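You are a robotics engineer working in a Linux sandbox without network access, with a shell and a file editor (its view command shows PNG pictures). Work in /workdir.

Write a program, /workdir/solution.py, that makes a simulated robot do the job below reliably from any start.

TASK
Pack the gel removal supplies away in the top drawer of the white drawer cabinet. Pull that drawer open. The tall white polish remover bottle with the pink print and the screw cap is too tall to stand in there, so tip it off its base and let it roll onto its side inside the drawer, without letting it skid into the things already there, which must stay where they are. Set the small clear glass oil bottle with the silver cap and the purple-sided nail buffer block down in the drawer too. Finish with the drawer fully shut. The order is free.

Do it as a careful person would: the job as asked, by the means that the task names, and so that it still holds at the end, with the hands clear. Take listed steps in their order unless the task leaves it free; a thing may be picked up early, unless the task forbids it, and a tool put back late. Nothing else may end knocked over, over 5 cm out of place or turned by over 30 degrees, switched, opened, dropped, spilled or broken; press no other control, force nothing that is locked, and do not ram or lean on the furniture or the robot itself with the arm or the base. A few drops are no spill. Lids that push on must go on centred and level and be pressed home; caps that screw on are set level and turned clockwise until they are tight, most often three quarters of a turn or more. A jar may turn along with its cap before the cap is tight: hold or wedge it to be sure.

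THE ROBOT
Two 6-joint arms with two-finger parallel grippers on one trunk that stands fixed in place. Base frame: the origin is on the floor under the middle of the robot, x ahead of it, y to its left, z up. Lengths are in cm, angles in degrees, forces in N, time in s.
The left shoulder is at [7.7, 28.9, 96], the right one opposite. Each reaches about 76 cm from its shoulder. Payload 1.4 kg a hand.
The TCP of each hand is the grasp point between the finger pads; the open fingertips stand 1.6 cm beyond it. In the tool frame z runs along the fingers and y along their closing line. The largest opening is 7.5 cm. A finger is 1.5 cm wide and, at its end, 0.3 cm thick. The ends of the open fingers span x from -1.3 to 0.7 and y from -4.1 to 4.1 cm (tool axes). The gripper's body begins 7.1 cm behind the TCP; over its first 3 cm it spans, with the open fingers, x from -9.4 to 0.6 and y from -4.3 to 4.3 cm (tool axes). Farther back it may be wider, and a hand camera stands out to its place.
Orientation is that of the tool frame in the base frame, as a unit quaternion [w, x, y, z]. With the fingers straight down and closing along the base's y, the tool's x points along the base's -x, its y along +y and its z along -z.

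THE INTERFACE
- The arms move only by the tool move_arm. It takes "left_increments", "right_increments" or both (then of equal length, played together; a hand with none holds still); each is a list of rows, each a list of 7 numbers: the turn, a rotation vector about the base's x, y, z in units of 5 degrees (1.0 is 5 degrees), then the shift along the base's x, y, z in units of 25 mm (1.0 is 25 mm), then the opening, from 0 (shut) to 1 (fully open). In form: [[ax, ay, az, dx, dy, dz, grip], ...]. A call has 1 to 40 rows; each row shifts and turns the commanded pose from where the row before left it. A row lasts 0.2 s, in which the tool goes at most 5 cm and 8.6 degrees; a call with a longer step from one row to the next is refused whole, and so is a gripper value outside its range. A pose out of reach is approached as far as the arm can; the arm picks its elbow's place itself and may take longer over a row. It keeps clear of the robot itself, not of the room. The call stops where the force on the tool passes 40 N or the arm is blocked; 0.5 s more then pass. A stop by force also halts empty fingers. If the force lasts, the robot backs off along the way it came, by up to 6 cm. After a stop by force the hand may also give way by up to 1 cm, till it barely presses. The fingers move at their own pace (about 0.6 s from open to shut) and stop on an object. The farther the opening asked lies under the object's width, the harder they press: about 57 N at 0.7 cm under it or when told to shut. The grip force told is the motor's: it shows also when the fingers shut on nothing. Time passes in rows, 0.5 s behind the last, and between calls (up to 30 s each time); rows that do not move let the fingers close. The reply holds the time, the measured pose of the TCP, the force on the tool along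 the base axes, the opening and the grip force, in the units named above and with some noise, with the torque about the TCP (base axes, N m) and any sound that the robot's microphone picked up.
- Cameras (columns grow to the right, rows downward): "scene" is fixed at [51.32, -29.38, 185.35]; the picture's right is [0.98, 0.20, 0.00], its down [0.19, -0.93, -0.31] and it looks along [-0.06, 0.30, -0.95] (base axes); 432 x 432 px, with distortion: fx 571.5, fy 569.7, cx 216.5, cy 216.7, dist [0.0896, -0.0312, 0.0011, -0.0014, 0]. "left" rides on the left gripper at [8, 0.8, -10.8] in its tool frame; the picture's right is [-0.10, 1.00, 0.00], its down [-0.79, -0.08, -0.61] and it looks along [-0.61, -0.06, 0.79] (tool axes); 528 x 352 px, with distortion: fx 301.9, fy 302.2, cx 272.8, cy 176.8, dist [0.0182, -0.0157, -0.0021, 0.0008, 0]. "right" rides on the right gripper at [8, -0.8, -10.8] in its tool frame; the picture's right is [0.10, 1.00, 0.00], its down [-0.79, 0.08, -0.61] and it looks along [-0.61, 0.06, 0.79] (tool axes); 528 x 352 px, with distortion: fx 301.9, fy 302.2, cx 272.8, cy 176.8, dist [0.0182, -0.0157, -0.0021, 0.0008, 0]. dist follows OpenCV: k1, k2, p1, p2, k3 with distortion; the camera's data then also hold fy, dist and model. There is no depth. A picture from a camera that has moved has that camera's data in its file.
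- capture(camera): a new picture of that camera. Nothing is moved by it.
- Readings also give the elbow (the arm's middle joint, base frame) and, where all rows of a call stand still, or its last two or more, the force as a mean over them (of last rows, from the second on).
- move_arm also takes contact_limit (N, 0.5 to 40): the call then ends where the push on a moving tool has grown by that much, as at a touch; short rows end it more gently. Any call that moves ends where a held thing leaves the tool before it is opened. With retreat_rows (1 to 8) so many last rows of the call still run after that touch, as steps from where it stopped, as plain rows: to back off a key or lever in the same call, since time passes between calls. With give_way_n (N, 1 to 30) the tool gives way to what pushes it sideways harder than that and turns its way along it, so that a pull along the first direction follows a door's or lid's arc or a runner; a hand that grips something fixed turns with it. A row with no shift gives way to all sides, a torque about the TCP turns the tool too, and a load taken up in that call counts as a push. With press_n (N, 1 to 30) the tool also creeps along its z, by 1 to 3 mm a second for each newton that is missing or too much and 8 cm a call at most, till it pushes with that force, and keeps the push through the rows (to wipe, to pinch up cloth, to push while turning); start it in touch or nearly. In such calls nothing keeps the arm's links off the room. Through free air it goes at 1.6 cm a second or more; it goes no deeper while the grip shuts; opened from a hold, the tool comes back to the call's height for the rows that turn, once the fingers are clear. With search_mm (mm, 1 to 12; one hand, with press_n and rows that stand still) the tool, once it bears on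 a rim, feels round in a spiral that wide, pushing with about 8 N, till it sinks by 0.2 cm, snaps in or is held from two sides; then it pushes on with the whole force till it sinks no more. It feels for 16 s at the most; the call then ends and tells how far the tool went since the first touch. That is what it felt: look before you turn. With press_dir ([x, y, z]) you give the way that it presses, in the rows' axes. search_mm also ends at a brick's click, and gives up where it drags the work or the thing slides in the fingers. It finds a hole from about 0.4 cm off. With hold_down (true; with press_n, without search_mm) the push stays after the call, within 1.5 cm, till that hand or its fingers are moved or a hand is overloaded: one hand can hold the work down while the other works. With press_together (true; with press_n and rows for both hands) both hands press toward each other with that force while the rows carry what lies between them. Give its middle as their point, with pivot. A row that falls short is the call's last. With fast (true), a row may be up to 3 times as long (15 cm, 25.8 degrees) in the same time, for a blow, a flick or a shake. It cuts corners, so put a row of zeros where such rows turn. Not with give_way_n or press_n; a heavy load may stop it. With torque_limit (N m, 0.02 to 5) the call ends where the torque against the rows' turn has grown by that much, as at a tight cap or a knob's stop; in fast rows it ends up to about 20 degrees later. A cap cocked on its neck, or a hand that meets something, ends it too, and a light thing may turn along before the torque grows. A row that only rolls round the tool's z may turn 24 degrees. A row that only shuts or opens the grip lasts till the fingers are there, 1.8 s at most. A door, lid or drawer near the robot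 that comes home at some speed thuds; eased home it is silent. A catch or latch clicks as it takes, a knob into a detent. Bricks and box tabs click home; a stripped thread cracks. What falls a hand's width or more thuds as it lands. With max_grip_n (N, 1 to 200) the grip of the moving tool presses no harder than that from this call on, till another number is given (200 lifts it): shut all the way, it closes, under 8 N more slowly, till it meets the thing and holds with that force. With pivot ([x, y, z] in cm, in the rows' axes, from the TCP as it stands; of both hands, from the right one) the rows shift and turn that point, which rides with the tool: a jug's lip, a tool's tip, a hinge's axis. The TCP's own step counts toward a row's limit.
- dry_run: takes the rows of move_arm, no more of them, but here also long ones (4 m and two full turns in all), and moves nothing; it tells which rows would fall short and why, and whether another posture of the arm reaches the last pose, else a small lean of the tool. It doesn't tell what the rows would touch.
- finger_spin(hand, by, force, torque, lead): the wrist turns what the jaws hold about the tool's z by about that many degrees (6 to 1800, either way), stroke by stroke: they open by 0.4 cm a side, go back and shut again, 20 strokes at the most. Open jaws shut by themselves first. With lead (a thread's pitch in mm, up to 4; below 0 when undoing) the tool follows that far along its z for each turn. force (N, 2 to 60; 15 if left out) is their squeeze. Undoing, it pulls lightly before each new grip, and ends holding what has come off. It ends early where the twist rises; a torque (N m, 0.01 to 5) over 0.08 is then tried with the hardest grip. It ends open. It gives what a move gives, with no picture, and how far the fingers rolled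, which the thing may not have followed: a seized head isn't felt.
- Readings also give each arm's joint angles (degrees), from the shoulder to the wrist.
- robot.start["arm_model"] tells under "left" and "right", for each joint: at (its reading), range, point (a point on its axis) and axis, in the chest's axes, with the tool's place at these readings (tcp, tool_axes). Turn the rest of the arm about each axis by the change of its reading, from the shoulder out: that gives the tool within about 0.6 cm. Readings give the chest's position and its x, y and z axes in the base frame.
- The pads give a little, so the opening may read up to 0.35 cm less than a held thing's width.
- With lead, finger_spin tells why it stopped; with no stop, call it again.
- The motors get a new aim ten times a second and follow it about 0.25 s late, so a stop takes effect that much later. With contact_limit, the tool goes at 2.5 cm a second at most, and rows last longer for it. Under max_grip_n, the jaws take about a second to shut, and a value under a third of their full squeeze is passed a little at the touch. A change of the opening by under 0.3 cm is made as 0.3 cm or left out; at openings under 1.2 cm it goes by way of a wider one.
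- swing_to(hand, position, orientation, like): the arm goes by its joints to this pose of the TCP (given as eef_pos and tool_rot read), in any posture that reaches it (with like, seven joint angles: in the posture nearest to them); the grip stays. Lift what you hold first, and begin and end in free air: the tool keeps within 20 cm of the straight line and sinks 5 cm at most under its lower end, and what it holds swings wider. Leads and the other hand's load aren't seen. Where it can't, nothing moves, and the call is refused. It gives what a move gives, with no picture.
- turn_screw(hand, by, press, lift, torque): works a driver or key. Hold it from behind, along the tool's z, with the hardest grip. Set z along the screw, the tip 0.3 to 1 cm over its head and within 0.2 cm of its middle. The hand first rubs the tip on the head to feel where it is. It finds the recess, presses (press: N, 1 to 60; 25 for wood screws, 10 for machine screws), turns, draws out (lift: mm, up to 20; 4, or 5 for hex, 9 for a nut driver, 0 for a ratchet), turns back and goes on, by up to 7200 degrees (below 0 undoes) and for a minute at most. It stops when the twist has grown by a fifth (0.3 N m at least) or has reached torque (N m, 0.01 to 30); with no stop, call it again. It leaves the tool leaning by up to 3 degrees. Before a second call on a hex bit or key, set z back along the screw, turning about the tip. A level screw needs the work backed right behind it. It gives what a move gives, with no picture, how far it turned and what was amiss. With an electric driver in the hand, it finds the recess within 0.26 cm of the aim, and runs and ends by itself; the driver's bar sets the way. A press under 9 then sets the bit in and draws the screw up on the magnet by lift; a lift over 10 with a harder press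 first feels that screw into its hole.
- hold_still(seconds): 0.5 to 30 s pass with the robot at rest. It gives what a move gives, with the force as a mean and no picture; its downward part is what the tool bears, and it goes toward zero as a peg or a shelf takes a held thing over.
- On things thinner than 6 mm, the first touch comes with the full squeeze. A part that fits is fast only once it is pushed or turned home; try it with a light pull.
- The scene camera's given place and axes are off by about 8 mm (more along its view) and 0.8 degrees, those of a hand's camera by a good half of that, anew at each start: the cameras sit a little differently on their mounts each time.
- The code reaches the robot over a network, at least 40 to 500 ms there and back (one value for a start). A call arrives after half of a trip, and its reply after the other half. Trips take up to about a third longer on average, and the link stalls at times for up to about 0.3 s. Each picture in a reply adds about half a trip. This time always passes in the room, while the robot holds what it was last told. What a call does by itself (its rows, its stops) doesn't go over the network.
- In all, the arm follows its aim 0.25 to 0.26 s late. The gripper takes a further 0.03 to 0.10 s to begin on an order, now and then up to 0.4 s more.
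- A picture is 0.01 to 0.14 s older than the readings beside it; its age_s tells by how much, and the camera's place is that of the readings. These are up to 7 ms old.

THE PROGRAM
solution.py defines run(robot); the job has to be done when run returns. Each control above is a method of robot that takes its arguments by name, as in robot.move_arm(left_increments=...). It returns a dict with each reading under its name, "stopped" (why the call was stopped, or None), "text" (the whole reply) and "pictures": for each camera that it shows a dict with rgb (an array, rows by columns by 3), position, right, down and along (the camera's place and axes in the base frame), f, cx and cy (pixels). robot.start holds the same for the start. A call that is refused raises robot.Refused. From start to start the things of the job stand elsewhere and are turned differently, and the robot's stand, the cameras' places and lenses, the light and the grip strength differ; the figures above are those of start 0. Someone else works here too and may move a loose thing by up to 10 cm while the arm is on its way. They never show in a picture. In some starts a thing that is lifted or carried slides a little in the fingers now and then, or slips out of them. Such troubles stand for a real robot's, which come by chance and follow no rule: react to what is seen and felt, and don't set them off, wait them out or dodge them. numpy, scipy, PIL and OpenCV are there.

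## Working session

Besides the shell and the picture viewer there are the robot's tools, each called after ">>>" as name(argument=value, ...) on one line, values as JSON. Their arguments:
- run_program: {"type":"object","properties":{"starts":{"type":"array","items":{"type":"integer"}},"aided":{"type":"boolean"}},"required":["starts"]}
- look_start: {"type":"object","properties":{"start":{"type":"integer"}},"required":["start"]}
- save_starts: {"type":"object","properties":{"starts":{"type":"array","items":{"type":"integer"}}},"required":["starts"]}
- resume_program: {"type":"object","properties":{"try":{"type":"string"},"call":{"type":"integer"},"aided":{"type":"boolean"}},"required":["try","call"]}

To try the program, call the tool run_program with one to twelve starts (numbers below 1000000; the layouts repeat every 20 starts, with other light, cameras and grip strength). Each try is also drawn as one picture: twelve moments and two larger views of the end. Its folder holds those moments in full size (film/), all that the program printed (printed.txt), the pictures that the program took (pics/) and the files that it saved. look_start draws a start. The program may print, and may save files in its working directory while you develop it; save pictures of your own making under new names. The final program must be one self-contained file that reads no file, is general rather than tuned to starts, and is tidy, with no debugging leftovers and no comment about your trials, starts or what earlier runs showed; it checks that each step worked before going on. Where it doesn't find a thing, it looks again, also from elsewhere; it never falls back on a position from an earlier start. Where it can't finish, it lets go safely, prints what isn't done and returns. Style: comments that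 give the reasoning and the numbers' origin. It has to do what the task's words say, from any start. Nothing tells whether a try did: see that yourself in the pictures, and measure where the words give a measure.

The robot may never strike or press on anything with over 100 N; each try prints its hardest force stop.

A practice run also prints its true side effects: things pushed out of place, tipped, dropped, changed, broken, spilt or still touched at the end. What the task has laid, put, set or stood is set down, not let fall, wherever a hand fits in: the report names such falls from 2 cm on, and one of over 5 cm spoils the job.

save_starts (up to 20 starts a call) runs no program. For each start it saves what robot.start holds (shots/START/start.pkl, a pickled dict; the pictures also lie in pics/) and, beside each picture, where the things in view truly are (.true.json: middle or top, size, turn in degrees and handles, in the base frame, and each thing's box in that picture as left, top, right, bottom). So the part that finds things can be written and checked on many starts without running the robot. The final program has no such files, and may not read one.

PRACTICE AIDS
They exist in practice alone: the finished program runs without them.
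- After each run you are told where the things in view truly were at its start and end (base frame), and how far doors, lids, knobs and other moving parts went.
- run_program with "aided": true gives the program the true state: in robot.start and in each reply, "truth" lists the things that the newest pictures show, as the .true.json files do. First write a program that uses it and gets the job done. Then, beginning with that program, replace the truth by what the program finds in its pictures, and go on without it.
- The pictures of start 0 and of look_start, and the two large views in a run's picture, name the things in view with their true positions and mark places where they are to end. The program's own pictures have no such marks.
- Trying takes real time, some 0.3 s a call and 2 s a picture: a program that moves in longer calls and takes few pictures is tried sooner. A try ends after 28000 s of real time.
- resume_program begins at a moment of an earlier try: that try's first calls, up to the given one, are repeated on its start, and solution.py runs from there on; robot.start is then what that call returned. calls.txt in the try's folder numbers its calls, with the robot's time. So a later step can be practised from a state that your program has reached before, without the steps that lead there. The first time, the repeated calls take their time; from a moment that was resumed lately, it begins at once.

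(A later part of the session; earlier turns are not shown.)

```bash
cd /workdir && cat src/50_sight.py src/52_furniture.py src/55_find.py
```

```text
# --------------------------------------------------------------------------
# Seeing.  Furniture and things are found by moving a model of them until its
# outline lies on the picture's edges and its faces on the right colours.
# --------------------------------------------------------------------------


def blurred(image, sigma):
    return cv2.GaussianBlur(np.asarray(image, np.float32), (0, 0), sigma)


def ramp(x, low, high):
    """From -1 at low to 1 at high."""
    return np.clip(2 * (x - low) / (high - low) - 1, -1, 1)


def tints(rgb):
    """Log ratios of red and of blue to green, with the camera's colour cast taken out.

    The robot, the desk and the cabinet are all neutral, so the commonest tint near neutral is the cast.
    """
    log = np.log(blurred(rgb, 1.0) + 8)
    red, blue = log[..., 0] - log[..., 1], log[..., 2] - log[..., 1]
    lit = (rgb[..., 1] > 25) & (rgb.max(-1) < 245)
    counts = np.histogram2d(red[lit], blue[lit], 81, [(-0.405, 0.405)] * 2)[0]
    a, b = grid(*[np.linspace(-0.4, 0.4, 81)] * 2)
    cast = (blurred(counts, 2.5).ravel() * np.exp(-(a * a + b * b) / (2 * 0.17 ** 2))).argmax()
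    return red - a[cast], blue - b[cast]


class Model:
    """What a picture shows of a body: short pieces of its edges, and spots of colour (own frame)."""

    def __init__(self, step):
        self.step = step
        self.edges = np.zeros((0, 4, 3))        # the two ends, and the normals of the faces on either side
        self.sharp = np.zeros(0, bool)          # a crease shows from anywhere, a soft edge only as outline
        self.spots = {}                         # by colour: place, and normal times area

    def line(self, a, b, one, other=None):
        """An edge between two faces, or a line drawn on one."""
        ends = np.linspace(a, b, 1 + max(1, round(np.linalg.norm(np.subtract(b, a)) / self.step)))
        pieces = np.stack(np.broadcast_arrays(ends[:-1], ends[1:], one, one if other is None else other), 1)
        self.edges = np.concatenate([self.edges, pieces])
        self.sharp = np.r_[self.sharp, [other is None or np.dot(one, other) < 0.5] * len(pieces)]

    def face(self, corners, colour=None):
        """Four corners, anticlockwise as seen from outside.  Returns the normal."""
        a, b, c, d = np.array(corners, float)
        area = np.cross(c - a, d - b) / 2
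        if colour:
            counts = [max(1, round(np.linalg.norm(side) / self.step / 1.5)) for side in (b - a, d - a)]
            s, t = (x[:, None] for x in grid(*[(np.arange(n) + 0.5) / n for n in counts]))
            places = (1 - t) * (a + s * (b - a)) + t * (d + s * (c - d))
            spots = np.stack(np.broadcast_arrays(places, area / len(places)), 1)
            self.spots[colour] = np.concatenate([self.spots.get(colour, np.zeros((0, 2, 3))), spots])
        return unit(area)

    def loft(self, rings, colours):
        """A closed body over rings of corners; colours are those of its base, its bands and its top."""
        rings = np.array(rings, float)
        rings = np.concatenate([0 * rings[:1] + rings[0].mean(0), rings, 0 * rings[:1] + rings[-1].mean(0)])
        bands, corners = range(len(rings) - 1), range(rings.shape[1])
        normals = [[self.face([rings[k, i - 1], rings[k, i], rings[k + 1, i], rings[k + 1, i - 1]], colours[k])
                    for i in corners] for k in bands]
        for k, i in itertools.product(bands[1:], corners):
            if normals[k - 1][i] @ (rings[k + 1, i] - rings[k, i]) < 0:      # a hollow edge is mostly hidden
                self.line(rings[k, i - 1], rings[k, i], normals[k - 1][i], normals[k][i])
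            if k < bands[-1]:
                self.line(rings[k, i - 1], rings[k + 1, i - 1], normals[k][i - 1], normals[k][i])


class Sight:
    """A picture, prepared for fitting models.  All its maps run from -1 (no) to 1 (yes), and are 0 where hidden."""

    def __init__(self, view, furniture=False):
        self.view = view
        rgb = blurred(view.rgb, 0.8)
        gy, gx = np.gradient(rgb, axis=(0, 1))
        xx, yy, xy = (gx * gx).sum(-1), (gy * gy).sum(-1), (gx * gy).sum(-1)
        # Contrast counts only up to a little over the grain, so that faint edges weigh as much as harsh ones.
        light = rgb.mean(-1)
        faint = 3 * np.median(xx + yy) + (0.02 * light) ** 2 + 0.5
        crest = (xx + yy + cv2.dilate(xx + yy, np.ones((5, 5), np.uint8))) / 2
        red, blue = tints(view.rgb)
        if furniture:
            # The folds of the teal towel run beside the cabinet's edges and would be taken for them.
            faint[cv2.dilate(np.uint8(red < -0.2), np.ones((5, 5), np.uint8)) > 0] = np.inf
        neutral = ramp(np.hypot(red, blue), 0.25, 0.1)
        olive = np.maximum(-blue - 2.0 * np.abs(red), 0)
        maps = {"edge": np.stack([yy - xx, -2 * xy], -1) / (crest + faint)[..., None],      # twice the edge's angle
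                "teal": ramp(-red, 0.04, 0.3),
                "purple": ramp(np.minimum(np.minimum(blue, 2 * blue - red), 2.5 * red), -0.05, 0.2),
                "olive": ramp(olive - 0.7 * blurred(olive, 30), 0.0, 0.12),     # the lamp's broad glare is olive too
                "neutral": neutral,
                "white": np.minimum(neutral, ramp(light, 45, 105)),
                "grey": np.minimum(np.minimum(neutral, ramp(light, 40, 80)),
                                   ramp(blurred(np.sqrt(xx + yy), 1.0) / (light + 20), 0.08, 0.02)),
                "shown": np.ones_like(light)}
        self.maps = {(key, 0): np.float32((image.T * view.clear.T).T) for key, image in maps.items()}

    def at(self, key, pixels, blur=0):
        if (key, blur) not in self.maps:
            gain = blur if key == "edge" else 1.0       # blurring dilutes a thin line
            self.maps[key, blur] = gain * blurred(self.maps[key, 0], blur)
        return self.view.sample(np.ascontiguousarray(self.maps[key, blur]), pixels)

    def match(self, model, centre, axes, blur, unseen=0.4):
        """How well a model fits at a stack of poses: the mean answers of its edges and of each colour.

        What is out of sight answers 0, with the weight unseen.
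        """
        count = len(centre)
        eye = ((self.view.eye - centre)[:, None] @ axes)[:, 0]

        def mean(pose, pixels, answers, weights, least):
            counted = weights * (unseen + (1 - unseen) * self.at("shown", pixels))
            return np.bincount(pose, weights * answers, count) / (np.bincount(pose, counted, count) + least)

        def pixels_of(points, pose, which):
            return self.view.project((points @ np.swapaxes(axes, 1, 2))[pose, which] + centre[pose])

        a, b, one, other = np.moveaxis(model.edges, 1, 0)
        one, other = (eye @ normal.T > (a * normal).sum(1) for normal in (one, other))
        pose, which = np.nonzero((one != other) | (one & model.sharp))
        a, b = pixels_of(a, pose, which), pixels_of(b, pose, which)
        x, y = (b - a).T
        c, s = self.at("edge", (a + b) / 2, blur).T
        length = np.hypot(x, y) + 1e-6
        found = {"edge": mean(pose, (a + b) / 2, (c * (x * x - y * y) + s * 2 * x * y) / length ** 2, length, 1.0)}
        for colour, spots in model.spots.items():
            place, area = np.moveaxis(spots, 1, 0)
            facing = (eye @ area.T - (place * area).sum(1)) / np.linalg.norm(eye, axis=1, keepdims=True)
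            pose, which = np.nonzero(facing > 0)
            pixels = pixels_of(place, pose, which)
            # Less than about a square centimetre of a colour says little either way.
            found[colour] = mean(pose, pixels, self.at(colour, pixels, blur), facing[pose, which], 0.7)
        return found

    def score(self, *placed, **options):
        """Edges and colours in one number, 1 at best."""
        found = self.match(*placed, **options)
        edge = found.pop("edge")
        return 0.65 * edge + 0.35 * np.mean(list(found.values()), 0) if found else edge


def evolve(score, guess, spread, blur):
    """The parameters x near a guess that give the best score(x, blur), and that score.

    A cloud of tries follows its best members and takes their shape, while the picture goes from
    blurred to sharp.  x is expected within about spread of the guess; farther off it has to fit better to win.
    """
    rng = np.random.default_rng(0)
    mean, shape = np.zeros(len(guess)), np.eye(len(guess))
    x = np.concatenate([[mean], rng.normal(size=(300, len(guess)))])
    weights = np.log(20.5 / np.arange(1, 21))
    weights /= weights.sum()
    for blur in np.repeat(np.geomspace(blur, 1.2, 5).round(1), 4):
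        value = score(guess + x * spread, blur) - 0.003 * (x * x).sum(1)
        elite = x[np.argsort(-value)[:20]]
        shape = 0.2 * shape + 0.8 * ((elite - mean).T * weights) @ (elite - mean) + 1e-5 * np.eye(len(guess))
        mean = weights @ elite
        x = np.concatenate([elite[:1], rng.multivariate_normal(mean, shape, 160)])
    return guess + elite[0] * spread, value.max()


def search(score, seeds, spread, blur, count=3):
    """As evolve, from the best few of many seeds that lie well apart."""
    values = np.concatenate([score(part, blur) for part in np.array_split(seeds, 1 + len(seeds) // 2000)])
    least, fits = min(values.max(), 0.6 * values.max()), []
    while len(fits) < count and values.max() >= least:
        guess = seeds[values.argmax()]
        fits.append(evolve(score, guess, spread, blur))
        values[np.linalg.norm((seeds - guess) / spread, axis=1) < 3.0] = -np.inf
    return max(fits, key=lambda fit: fit[1])


def find_mount(view, gap):
    """How far a hand's camera (given in the tool's frame) sits off its place, from its own fingers; and the score."""
    # One finger's outline: x, thickness and z.  Traced in the pictures of many mountings, whose errors average out.
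    outline = [(-3.93, 0, -3.2), (-0.95, 0, 1.2), (0.6, 0.14, 1.77), (0.6, 0.8, -1.2),
               (0.6, 2.35, -5.0), (0.6, 2.35, -6.26), (-1.5, 2.45, -6.26)]
    model, sight = Model(0.5), Sight(view)
    for side, (a, b) in itertools.product((-1, 1), zip(outline, outline[1:])):
        model.line(*(np.add([a, b], (0, gap / 2, 0)) * (1, side, 1)), (1, 0, 0))
    across = np.arange(-1.2, 1.21, 0.12)
    x, value = search(lambda x, blur: sight.score(model, -x @ view.axes.T, turn(2, 0 * x[:, 0]), blur),
                      np.stack(grid(across, across, np.arange(-2, 2.1, 0.25)), -1), (0.1, 0.1, 0.2), 2.5)
    return view.axes @ x, value


# --------------------------------------------------------------------------
# Finding the furniture (models in the room's frame).
# --------------------------------------------------------------------------

OUT, LEFT = np.array([-1.0, 0.0, 0.0]), np.array([0.0, 1.0, 0.0])


def level(u0, u1, v0, v1, z):
    return [(u0, v0, z), (u1, v0, z), (u1, v1, z), (u0, v1, z)]


def add_bar(model, z):
    """A handle's bowed bar.  Its chrome shows edges about 0.4 cm from its middle."""
    ring = 0.38 * heading(np.arange(22.5, 360, 45))[:, [1, 2, 0]]
    model.loft([ring + (u, v, z) for u, v in ((0.7, -4.3), (0.0, -1.5), (0.0, 1.5), (0.7, 4.3))], [None] * 5)


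def cabinet_model(gaps, low):
    """The cabinet from its towel down to a height, with so many of the gaps over its drawers."""
    model = Model(2.0)
    model.face(level(7.5, 48, -7.5, 15.5, CABINET_Z + 2), "teal")
    model.face(level(FRONT_U + 0.5, 40, -17, -10.5, CABINET_Z), "white")
    model.face(level(FRONT_U, 6.0, -17, 17, CABINET_Z), "white")
    model.face([(FRONT_U, v, z) for v, z in ((17.5, low), (-17.5, low), (-17.5, CABINET_Z), (17.5, CABINET_Z))], "white")
    model.line((FRONT_U, -CABINET_HALF, CABINET_Z), (FRONT_U, CABINET_HALF, CABINET_Z), OUT, UP)
    for z in GAP_TOP_Z - GAP_PITCH * np.arange(gaps):
        model.line((FRONT_U, -GAP_HALF, z), (FRONT_U, GAP_HALF, z), OUT)
    for z in HANDLE_Z - GAP_PITCH * np.arange(1, gaps - 1):
        add_bar(model, z)
    for side in (-1, 1):
        corner = np.array([FRONT_U, side * CABINET_HALF, CABINET_Z])
        model.line(corner, corner - 30 * OUT, side * LEFT, UP)
        model.line(corner, (FRONT_U, corner[1], low), side * LEFT, OUT)
        if gaps > 1:
            model.line((FRONT_U, side * GAP_HALF, GAP_TOP_Z), (FRONT_U, side * GAP_HALF, low), OUT)
    return model


def drawer_model(shut):
    """The top drawer's handle; and its front, where that stands out."""
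    model = Model(1.0)
    add_bar(model, HANDLE_Z)
    if not shut:
        model.loft([level(FRONT_U, INSIDE_U - 0.1, -15.5, 15.5, z) for z in (55.5, GAP_TOP_Z - 0.1)], [None, None, "white"])
    return model


def find_room(sight):
    """The room's frame from a wide picture, good to about 3 cm; and the score."""
    model = cabinet_model(0, 30.0)
    model.face(level(DESK_U, 20, DESK_V, 50, DESK_Z), "neutral")
    model.line((DESK_U, DESK_V, DESK_Z), (DESK_U, 70, DESK_Z), OUT, UP)
    model.line((DESK_U, DESK_V, DESK_Z), (30, DESK_V, DESK_Z), -LEFT, UP)
    # Wherever the cabinet stands, its towel covers the middle of the teal in the picture.
    teal = (sight.maps["teal", 0] > 0.8).astype(np.uint8)
    rows, columns = np.nonzero(cv2.erode(teal, np.ones((15, 15), np.uint8)))
    if not len(rows):
        return None, 0.0
    middle = sight.view.at_height([np.median(columns), np.median(rows)], CABINET_Z + 2) * [1, 1, 0]
    u, v, yaw = grid(range(8, 41, 3), range(-6, 16, 3), range(-100, 101, 8))        # it faces the robot, more or less
    (x, y, _, yaw), value = search(lambda x, blur: sight.score(model, x[:, :3], turn(2, x[:, 3]), blur, unseen=0.7),
                                   np.c_[middle - apply(turn(2, yaw), np.c_[u, v, 0 * u]), yaw], (2.5, 2.5, 1.5, 4.0), 6.0)
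    return Room((x, y), yaw), value


class Seen:
    """How the cabinet shows against where it is thought to be: turned about one of its points, and shifted.

    The point is sought within reach, the roll about the line of sight within rolls, and the drawer at pulls.
    """

    def __init__(self, view, room, about, reach, rolls=(0,), pulls=None, tilt=1.0):
        pulls = [room.pull] if pulls is None else pulls
        shut = max(pulls) < 5
        sight, about = Sight(view, furniture=True), room.to_base(about)
        cabinet = cabinet_model(5, 20.0) if shut else cabinet_model(1, GAP_TOP_Z)
        drawer = drawer_model(shut)

        def score(x, blur):
            R = from_rotvec(x[:, 3:6] @ view.axes.T)
            origin, axes = about + x[:, :3] @ view.axes.T + R @ (room.origin - about), R @ room.axes
            share = 0.2 if shut else 0.5
            return ((1 - share) * sight.score(cabinet, origin, axes, blur, unseen=0.2)
                    + share * sight.score(drawer, origin - x[:, 6:] * axes[:, :, 0], axes, blur))

        step = 4.0 * np.linalg.norm(about - view.eye) / view.focal[0]       # four pixels
        across = np.arange(-reach, reach + step, step)
        seeds = np.stack(grid(across, across, np.array([-0.4, 0, 0.4]) * reach, [0], [0], rolls, pulls), -1)
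        spread = (step, step, 0.2 * reach + 0.2, tilt, tilt, 0.7 * tilt, 0.5 if len(pulls) > 1 else 1e-3)
        x, self.score = search(score, seeds, spread, 3.0)
        self.about, self.shift, self.pull = about, view.axes @ x[:3], x[6]
        self.turn = from_rotvec(view.axes @ x[3:6])

    def undo(self, point):
        """Where a point that goes with the camera lies, if the cabinet stands as thought."""
        return self.about + (point - self.about - self.shift) @ self.turn


# --------------------------------------------------------------------------
# Finding the three things.  Their profiles were traced in close pictures.
# --------------------------------------------------------------------------


def circle(radius, z, corners=16):
    return radius * heading(np.arange(corners) * 360 / corners) + z * UP


def oblong(a, b, z, bevel=0.0):
    """The corners of a level rectangle with half sides a and b."""
    half = [(a, b - bevel), (a - bevel, b), (bevel - a, b), (-a, b - bevel)] if bevel else [(a, b), (-a, b)]
    return np.array([(s * x, s * y, z) for s in (1, -1) for x, y in half])


def thing_model(name):
    model = Model(1.0 if name == REMOVER else 0.6)
    base = -SIZE[name][2] / 2
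    if name == REMOVER:
        profile = [(2.1, 0.0), (2.42, 0.5), (2.42, 9.0), (2.1, 9.9), (1.1, 11.1), (1.1, 11.8), (1.4, 11.8), (1.4, 13.6)]
        model.loft([circle(r, base + z) for r, z in profile], ["white"] * 4 + [None] * 3 + ["teal"] * 2)
    elif name == OIL:
        profile = [(1.75, 0.0), (1.75, 3.6), (1.3, 4.2)]
        model.loft([oblong(r, r, base + z, 0.35) for r, z in profile], ["olive", "olive", "olive", None])
        model.loft([circle(0.85, base + z, 12) for z in (4.4, 7.2)], [None, "neutral", "neutral"])
    else:
        model.loft([oblong(1.8, 1.35, z) for z in (base, -base)], ["grey", "purple", "grey"])
    return model


MODELS = {name: thing_model(name) for name in SIZE}
# How each can rest, with the bearings that look different; and a point on it whose colour gives it away.
RESTS = {REMOVER: [(np.eye(3), range(1)), (turn(1, 90), range(0, 360, 12))],
         OIL: [(np.eye(3), range(0, 90, 30)), (turn(1, 90), range(0, 360, 30))],
         BUFFER: [(np.eye(3), range(0, 180, 20)), (turn(0, 90), range(0, 180, 20)), (turn(1, 90), range(0, 180, 20))]}
MARKS = {REMOVER: ((0, 0, 6.0), "teal"), OIL: ((0, 0, -1.8), "olive"), BUFFER: ((0, 0, 0.3), "grey")}


def find_thing(sight, name, feet):
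    """The best fit of a thing that rests, in whichever way, over one of these spots; and the score."""
    best = None, 0.0
    mark, colour = MARKS[name]
    for odd, (rest, bearings) in enumerate(RESTS[name]):
        def placed(x):
            return x[:, :3], turn(0, x[:, 3]) @ turn(1, x[:, 4]) @ turn(2, x[:, 5]) @ rest

        spot, way = grid(range(len(feet)), bearings)
        seeds = np.c_[feet[spot.astype(int)] + UP * (np.abs(rest[2]) @ SIZE[name]) / 2, 0 * way, 0 * way, way]
        pixels = sight.view.project(seeds[:, :3] + placed(seeds)[1] @ mark)
        likely = np.where(sight.view.shows(pixels), sight.at(colour, pixels, 1.5), -1)
        seeds = seeds[np.argsort(-likely)[:min(6000, (likely > -0.8).sum())]]
        if not len(seeds):
            continue
        scale = sight.view.focal[0] / np.linalg.norm(seeds[:, :3] - sight.view.eye, axis=1).min()      # pixels per cm
        # The camera's own height and lean are a little uncertain, so the thing's are left as free.
        x, value = search(lambda x, blur: sight.score(MODELS[name], *placed(x), blur), seeds,
                          (0.7, 0.7, 0.6, 1.5, 1.5, 10.0), np.clip(0.3 * scale, 1.5, 5.0).round(1), 4)
        # Standing on its base is the likeliest, so another way has to fit clearly better.
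        value -= 0.04 * bool(odd)
        if value > best[1]:
            best = Thing(name, x[:3], turn(2, x[5]) @ rest), value
    return best
```

```bash
cd /workdir && cat src/60_plans.py
```

```text
# --------------------------------------------------------------------------
# Choosing grips, places and paths.  Every plan has a cost; the cheapest is
# taken, and one that can't be carried out costs infinitely much.
# --------------------------------------------------------------------------

FINGERTIP = 1.6         # the fingertips stand this far beyond the TCP
STAND_OFF = 9.0         # a thing is looked at from this far back along the fingers
HANDLE_GAP = 3.6        # round the 1.2 cm bar; the far finger still fits between bar and drawer front
FORK_GAP = 1.7          # well under the 2.8 cm of the remover's cap


def risk(clearance, wanted=3.0, least=0.7):
    """The cost of having little room.  The hand is placed to about 0.5 cm."""
    return np.where(clearance > least, np.maximum(wanted - clearance, 0) ** 2, np.inf)


def open_for(width, spare):
    return min(FULL_GAP, width + spare)


class Grips:
    """Candidate poses of the tool on a thing, with the width gripped and a cost for each."""

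    def __init__(self, p, R, width, cost):
        self.p, self.R = np.broadcast_to(p, R.shape[:-1]).copy(), R
        self.width, self.cost = np.broadcast_to(width, len(R)), np.broadcast_to(cost, len(R))


def grips_on(thing):
    """The fingers always close along a level line, on two opposite faces or round a bottle."""
    foot = thing.centre - UP * thing.height / 2
    if thing.name == REMOVER and not thing.lying:
        # On the straight wall, just under the shoulder; the cap then stays short of the palm.
        tilt, towards = grid(range(0, 61, 5), range(-180, 180, 15))
        return Grips(foot + 8.0 * UP, leaning(tilt, towards), 4.8, (tilt / 50) ** 2)
    box = thing.box()
    if thing.name == OIL and not thing.lying:
        # On two faces of the glass, which leaves the cap alone.
        tilt, quarter = grid(range(-20, 51, 5), range(4))
        return Grips(foot + 3.0 * UP, leaning(tilt, box.yaw + 90 * quarter), 3.5, (tilt / 40) ** 2)
    if thing.lying:
        # A lying bottle is taken across, at the height on it that an upright one is taken at.
        axis = thing.axes[:, 2]
        tilt, half = grid(range(-50, 61, 5), range(2))
        along = (8.0 if thing.name == REMOVER else 3.0) - thing.size[2] / 2
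        return Grips(thing.centre + along * axis + 0.5 * UP, leaning(tilt, bearing(axis) + 180 * half),
                     thing.size[0], (tilt / 60) ** 2)
    tilt, quarter = grid(range(-20, 36, 5), range(4))
    width = 2 * box.half[(quarter.astype(int) + 1) % 2]
    # The fingertips go down to the desk.  A leaning finger's lowest corner is its trailing one
    # (0.7 cm from the TCP) or its leading one (1.3 cm); the pads' middle is put over the buffer's.
    t = np.radians(tilt)
    lowest = FINGERTIP * np.cos(t) + np.maximum(0.7 * np.sin(t), -1.3 * np.sin(t))
    behind = 1.0 * np.sin(t) + 0.3 * np.cos(t)
    p = foot + lowest[:, None] * UP - behind[:, None] * heading(box.yaw + 90 * quarter)
    return Grips(p, leaning(tilt, box.yaw + 90 * quarter), width, (tilt / 30) ** 2 + (width - 2.7) / 3)


def pick_costs(hand, thing, grips):
    """From the clearance at the grip, on the way in, and with the thing lifted."""
    gap = open_for(grips.width.max(), 3.5)
    free = np.full(len(grips.R), np.inf)
    for offset in (0.0, -0.5 * STAND_OFF * grips.R[:, :, 2], -STAND_OFF * grips.R[:, :, 2], 5.0 * UP):
        live = free > 0
        there = hand.quality((grips.p + offset)[live], grips.R[live], gap, without=[thing.name], graze=True)
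        free[live] = np.minimum(free[live], there)
    return risk(free) + grips.cost


class Places:
    """Candidate poses of a thing that is set down with its middle over some spots, and a cost for each.

    A bottle may lean towards some bearings: on its base's edge, or at 90 degrees on its side.
    """

    def __init__(self, name, spots, cost, lean=0.0, towards=range(-180, 180, 15)):
        index, way, spin = grid(np.flatnonzero(np.isfinite(cost)), towards, range(0, 360, 90) if lean else [0])
        self.name, self.cost, self.lean = name, cost[index.astype(int)], lean
        self.centre = spots[index.astype(int)] + UP * (np.abs(turn(1, lean)[2]) @ SIZE[name]) / 2
        self.axes = turn(2, way) @ turn(1, lean) @ turn(2, spin)

    def thing(self, i):
        return Thing(self.name, self.centre[i], self.axes[i])


def footroom(room, name, feet):
    """Free space round a thing that stands at these spots."""
    radius = SIZE[name][0] / 2 if name == REMOVER else np.hypot(*SIZE[name][:2]) / 2
    return np.min([b.distance(feet + 1.0 * UP) for b in room.obstacles(without=[name])], 0) - radius


def room_to_fall(room, feet):
    """Free space round the remover as it falls from these spots towards the cabinet.

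    It turns about the far edge of its base, and its cap has to pass under the cabinet's upper rail.
    """
    radius, _, height = np.array(SIZE[REMOVER]) / [2, 2, 1]
    ahead = FRONT_U - room.to_room(feet)[..., 0] - radius
    rail = np.hypot(np.maximum(ahead, 0), GAP_TOP_Z - DRAWER_Z) - np.hypot(height, radius + 1.4)
    lane = feet[..., None, :] + np.arange(-1, 16, 2.0)[:, None] * room.axes[:, 0] + 1.0 * UP
    others = room.contents + [t.box() for name, t in room.things.items() if name != REMOVER]
    return np.min([b.distance(lane).min(-1) - radius for b in others] + [rail + 0.5], 0)


def drawer_places(room, name, lean=0.0):
    """Spots on the free floor of the open drawer."""
    u, v = grid(np.arange(INSIDE_U - room.pull + 3, FRONT_U - 3, 1.5), np.arange(-10.5, 10.6, 1.5))
    feet = room.to_base(np.c_[u, v, np.full(len(u), DRAWER_Z)])
    free = footroom(room, name, feet)
    if name != REMOVER:
        return Places(name, feet, risk(free, 3.5, 1.2) / 2)
    # The bottle is to lie along the drawer, for so it can't roll when the drawer moves,
    # and to one side, which leaves room for the other things.
    cost = risk(np.minimum(free, room_to_fall(room, feet)), 3.5, 1.2) + np.abs(np.abs(v) - 7.0) / 4
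    if lean:
        return Places(name, feet + np.sin(np.radians(lean)) * SIZE[name][2] / 2 * room.axes[:, 0], cost, lean, [room.yaw])
    return Places(name, feet, cost)


def desk_places(room, name, lean=0.0):
    """Spots on the bare part of the desk, best near its corner by the cabinet, which both arms reach."""
    u, v = grid(np.arange(6, 23, 4.0), np.arange(6, 35, 4.0))
    feet = room.to_base(np.c_[DESK_U + u, DESK_V + v, np.full(len(u), DESK_Z)])
    free = footroom(room, name, feet)
    if lean:
        free = np.minimum(free, np.minimum(u, v) - 2.0) - (SIZE[name][2] - SIZE[name][0]) / 2
    return Places(name, feet, risk(free, 4.0, 2.0) + (u + v) / 60, lean, range(-180, 180, 30))


def put_poses(hand, places, centre, axes, width):
    """Tool poses that put a thing, held as given in the tool's frame, at the places; and their costs."""
    R = places.axes @ axes.T
    p = places.centre - R @ centre
    # A bottle that leans or lies is let go between fingers that stand to its left and right.
    free = np.where((np.abs(R[:, 2, 1]) < 0.3) | (places.lean == 0), np.inf, 0.0)
    for rise in (0.0, 4.0, 9.0):
        live = free > 0
        there = hand.quality(p[live] + rise * UP, R[live], open_for(width, 2.0), without=[places.name], graze=True)
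        free[live] = np.minimum(free[live], there)
    return p, R, risk(free) + places.cost


def in_tool(thing, p, R):
    """A thing's middle and axes in the tool's frame.  The round remover's y is taken along the closing line."""
    axes = R.T @ thing.axes
    if thing.name == REMOVER:
        axes = axes @ turn(2, bearing(axes[1]) - 90)
    return R.T @ (thing.centre - p), axes


class Carry:
    """A plan to take a thing with one hand and one grip to one of some places."""

    def __init__(self, cost=np.inf, hand=None, p=None, R=None, width=None, places=None):
        self.cost, self.hand, self.p, self.R, self.width, self.places = cost, hand, p, R, width, places


def carries(hand, thing, places, known):
    """For each place, the cheapest way of this hand to bring the thing there: costs, and which of the grips.

    What a place costs depends only on how the thing sits in the fingers; known keeps that between calls.
    """
    grips = grips_on(thing)
    picks = pick_costs(hand, thing, grips)
    costs, chosen = np.full(len(places.cost), np.inf), np.zeros(len(places.cost), int)
    for i in np.flatnonzero(np.isfinite(picks)):
        centre, axes = in_tool(thing, grips.p[i], grips.R[i])
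        kind = (hand.name, *np.round(axes[:, 2], 2), grips.width[i])
        if kind not in known:
            known[kind] = put_poses(hand, places, centre, axes, grips.width[i])[2]
        better = picks[i] + known[kind] < costs
        costs[better], chosen[better] = picks[i] + known[kind][better], i
    return costs, chosen, grips


def plan_direct(hands, thing, places, known):
    best = Carry()
    for hand in hands:
        costs, chosen, grips = carries(hand, thing, places, known)
        if costs.size and costs.min() < best.cost:
            i = chosen[costs.argmin()]
            best = Carry(costs.min(), hand, grips.p[i], grips.R[i], grips.width[i], places)
    return best


def plan_carry(hands, thing, goals):
    """The next carry that brings a thing to one of the goals: directly, or by way of the desk.

    On the desk it can be handed to the other arm, taken with another grip, turned round or stood up.
    """
    known = {}
    best = plan_direct(hands, thing, goals, known)
    for hand, lean in itertools.product(hands, (0, 90) if thing.lying else (0,)):
        if best.cost < 2.5:
            break
        stops = desk_places(hand.room, thing.name, lean)
        costs, chosen, grips = carries(hand, thing, stops, {})
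        tried = set()
        for j in np.argsort(costs):
            if costs[j] + 2.0 >= best.cost or len(tried) > 40:
                break
            # Standing, the buffer looks the same after half a turn, the bottles after a quarter or any.
            period = 360 if lean else {REMOVER: 1, OIL: 90, BUFFER: 180}[thing.name]
            kind = (*stops.centre[j].round(), round(float(bearing(stops.axes[j][:, 2 if lean else 0]))) % period)
            if kind not in tried:
                tried.add(kind)
                total = costs[j] + 2.0 + plan_direct(hands, stops.thing(j), goals, known).cost
                if total < best.cost:
                    i, stop = chosen[j], copy.copy(stops)
                    stop.cost = np.where(np.arange(len(costs)) == j, 0.0, stops.cost + 5.0)
                    best = Carry(total, hand, grips.p[i], grips.R[i], grips.width[i], stop)
    return best


def plan_pull(hand):
    """How this hand can draw the drawer out: cost, and tool poses from where the drawer is to open.

    One finger goes behind the bar and one before it.  The tool leans forward to
    reach the shut drawer and rises about the bar as it comes near the robot.
    """
    room = hand.room
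    pull, first, last, roll, aside = grid(range(26, 38), range(25, 50, 5), (5, 12, 20, 30), (-90, 90), (-20, 0, 20))
    out = room.pull + np.linspace(0, 1, 9) * (pull[:, None] - room.pull)
    tilt = first[:, None] + out / pull[:, None] * (last - first)[:, None]
    R = leaning(tilt, room.yaw, roll[:, None]) @ turn(1, aside[:, None])
    p = room.to_base([0, 0, HANDLE_Z]) - out[..., None] * room.axes[:, 0]
    free = hand.quality(p, R, HANDLE_GAP, without=["drawer"], graze=True).min(1)
    # The aim runs ahead of the dragging drawer, and the hand has to come off the bar.
    for beyond in (2.0 * room.axes[:, 0], 3.5 * R[:, -1, :, 2]):
        free = np.minimum(free, hand.quality(p[:, -1] - beyond, R[:, -1], HANDLE_GAP, without=["drawer"]))
    cost = risk(free, 1.8, 0.4) + (37 - pull) / 3 + np.abs(aside) / 15 + np.abs(first - 35) / 20 + np.abs(last - 20) / 30
    i = cost.argmin()
    return cost[i], p[i], R[i]


def plan_tip(hand):
    """How this hand can push the standing remover over: cost, and tool poses from short of it to past its balance.

    The fingers, a little open, are a fork for the cap: it can't slide off to the side, so the bottle
    falls straight along the drawer.  It is past its balance when the cap has gone about 5 cm.
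    The cap's near side rises as the bottle tips.  The fork rises faster, for its friction would
    otherwise hold that side down, and the base would slide on the smooth floor.
    """
    room = hand.room
    cap = room.things[REMOVER].centre + (SIZE[REMOVER][2] / 2 - 1.0) * UP
    tilt, = grid(range(10, 61, 5))
    R = leaning(tilt, room.yaw)
    # The fingers' slanted edges touch, 1 cm up from their ends.
    touch = cap - 1.1 * room.axes[:, 0] - R @ [-1.9, 0.0, 0.6]
    p = touch[:, None] + np.array([(-2.5, 0, -1.3), (-1.0, 0, -1.3), (2.5, 0, 0.4), (7.0, 0, 0.4)]) @ room.axes.T
    R = np.repeat(R[:, None], 4, 1)
    cost = risk(hand.quality(p, R, FORK_GAP, without=[REMOVER]).min(1)) + np.abs(tilt - 40) / 30
    i = cost.argmin()
    return cost[i], p[i], R[i]


def plan_push(hand):
    """How this hand can push the drawer in: cost, and tool poses from short of its front to shut.

    The shut fingers press on the front, over the handle, where nothing can hook them on leaving.
    """
    room = hand.room
    first, last, roll, aside = grid((15, 25, 35, 45), (30, 40, 50, 60), range(-90, 91, 30), (-6, 0, 6))
    u = FRONT_U - np.linspace(room.pull + 2.5, 0, 9)
    R = leaning(last[:, None] + (u - FRONT_U) / 38 * (last - first)[:, None], room.yaw, roll[:, None])
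    tips = room.to_base(np.stack(np.broadcast_arrays(u, aside[:, None], HANDLE_Z + 3.0), -1))
    p = tips - R @ [-0.3, 0.0, FINGERTIP]
    # The front is meant to be touched, so the arm is checked as if it stayed 2 cm short of it.
    free = hand.quality(p[:, 1:] - 2.0 * room.axes[:, 0], R[:, 1:], 0.0, without=["drawer"]).min(1)
    free = np.minimum(free, hand.quality(p[:, 0], R[:, 0], 0.0))
    free = np.minimum(free, hand.arm.inverse(p[:, -1] + 3.0 * room.axes[:, 0], R[:, -1])[1])
    cost = risk(free, 2.0, 0.4) + np.abs(aside) / 20 + np.abs(last - 40) / 30
    i = cost.argmin()
    return cost[i], p[i], R[i]


def plan_view(hand, points, along, distance):
    """A pose from which the hand's camera sees points, as nearly along a direction as it can: cost and pose."""
    target = np.mean(points, 0)
    tilt, towards, roll, reach, high = grid(range(-10, 61, 10), range(-180, 180, 15), (-60, -30, 0, 30, 60),
                                            distance * np.array([0.7, 0.85, 1.0, 1.2]), (6, 15))
    R = leaning(tilt, towards, roll)
    # The fingers fill the picture's lower part, so the target is put some degrees over the camera's axis.
    sight = apply(R @ turn(1, high), hand.camera.axes[:, 2])
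    eye = target - reach[:, None] * sight
    p = eye - R @ hand.camera.eye
    cost = np.degrees(np.arccos(np.clip(sight @ unit(along), -1, 1))) / 10 + np.abs(reach / distance - 1) * 3
    seen = hand.camera.shows(hand.camera.project((points - p[:, None]) @ R))
    cost += np.abs(roll) / 90 + 8 * (1 - seen.mean(1)) + np.where(hand.arm.inverse(p, R)[1] > 7, 0, np.inf)
    few = np.argsort(cost)[:600]
    line = eye[few, None] + np.linspace(0, 0.8, 9)[:, None] * (target - eye[few])[:, None]
    hidden = np.min([b.distance(line).min(1) for b in hand.room.supports() + hand.room.fixtures()], 0) < 2.0
    cost = cost[few] + risk(hand.quality(p[few], R[few], FULL_GAP), 4.0, 2.3) + np.where(hidden, np.inf, 0)
    i = few[cost.argmin()]
    return cost.min(), p[i], R[i]
```

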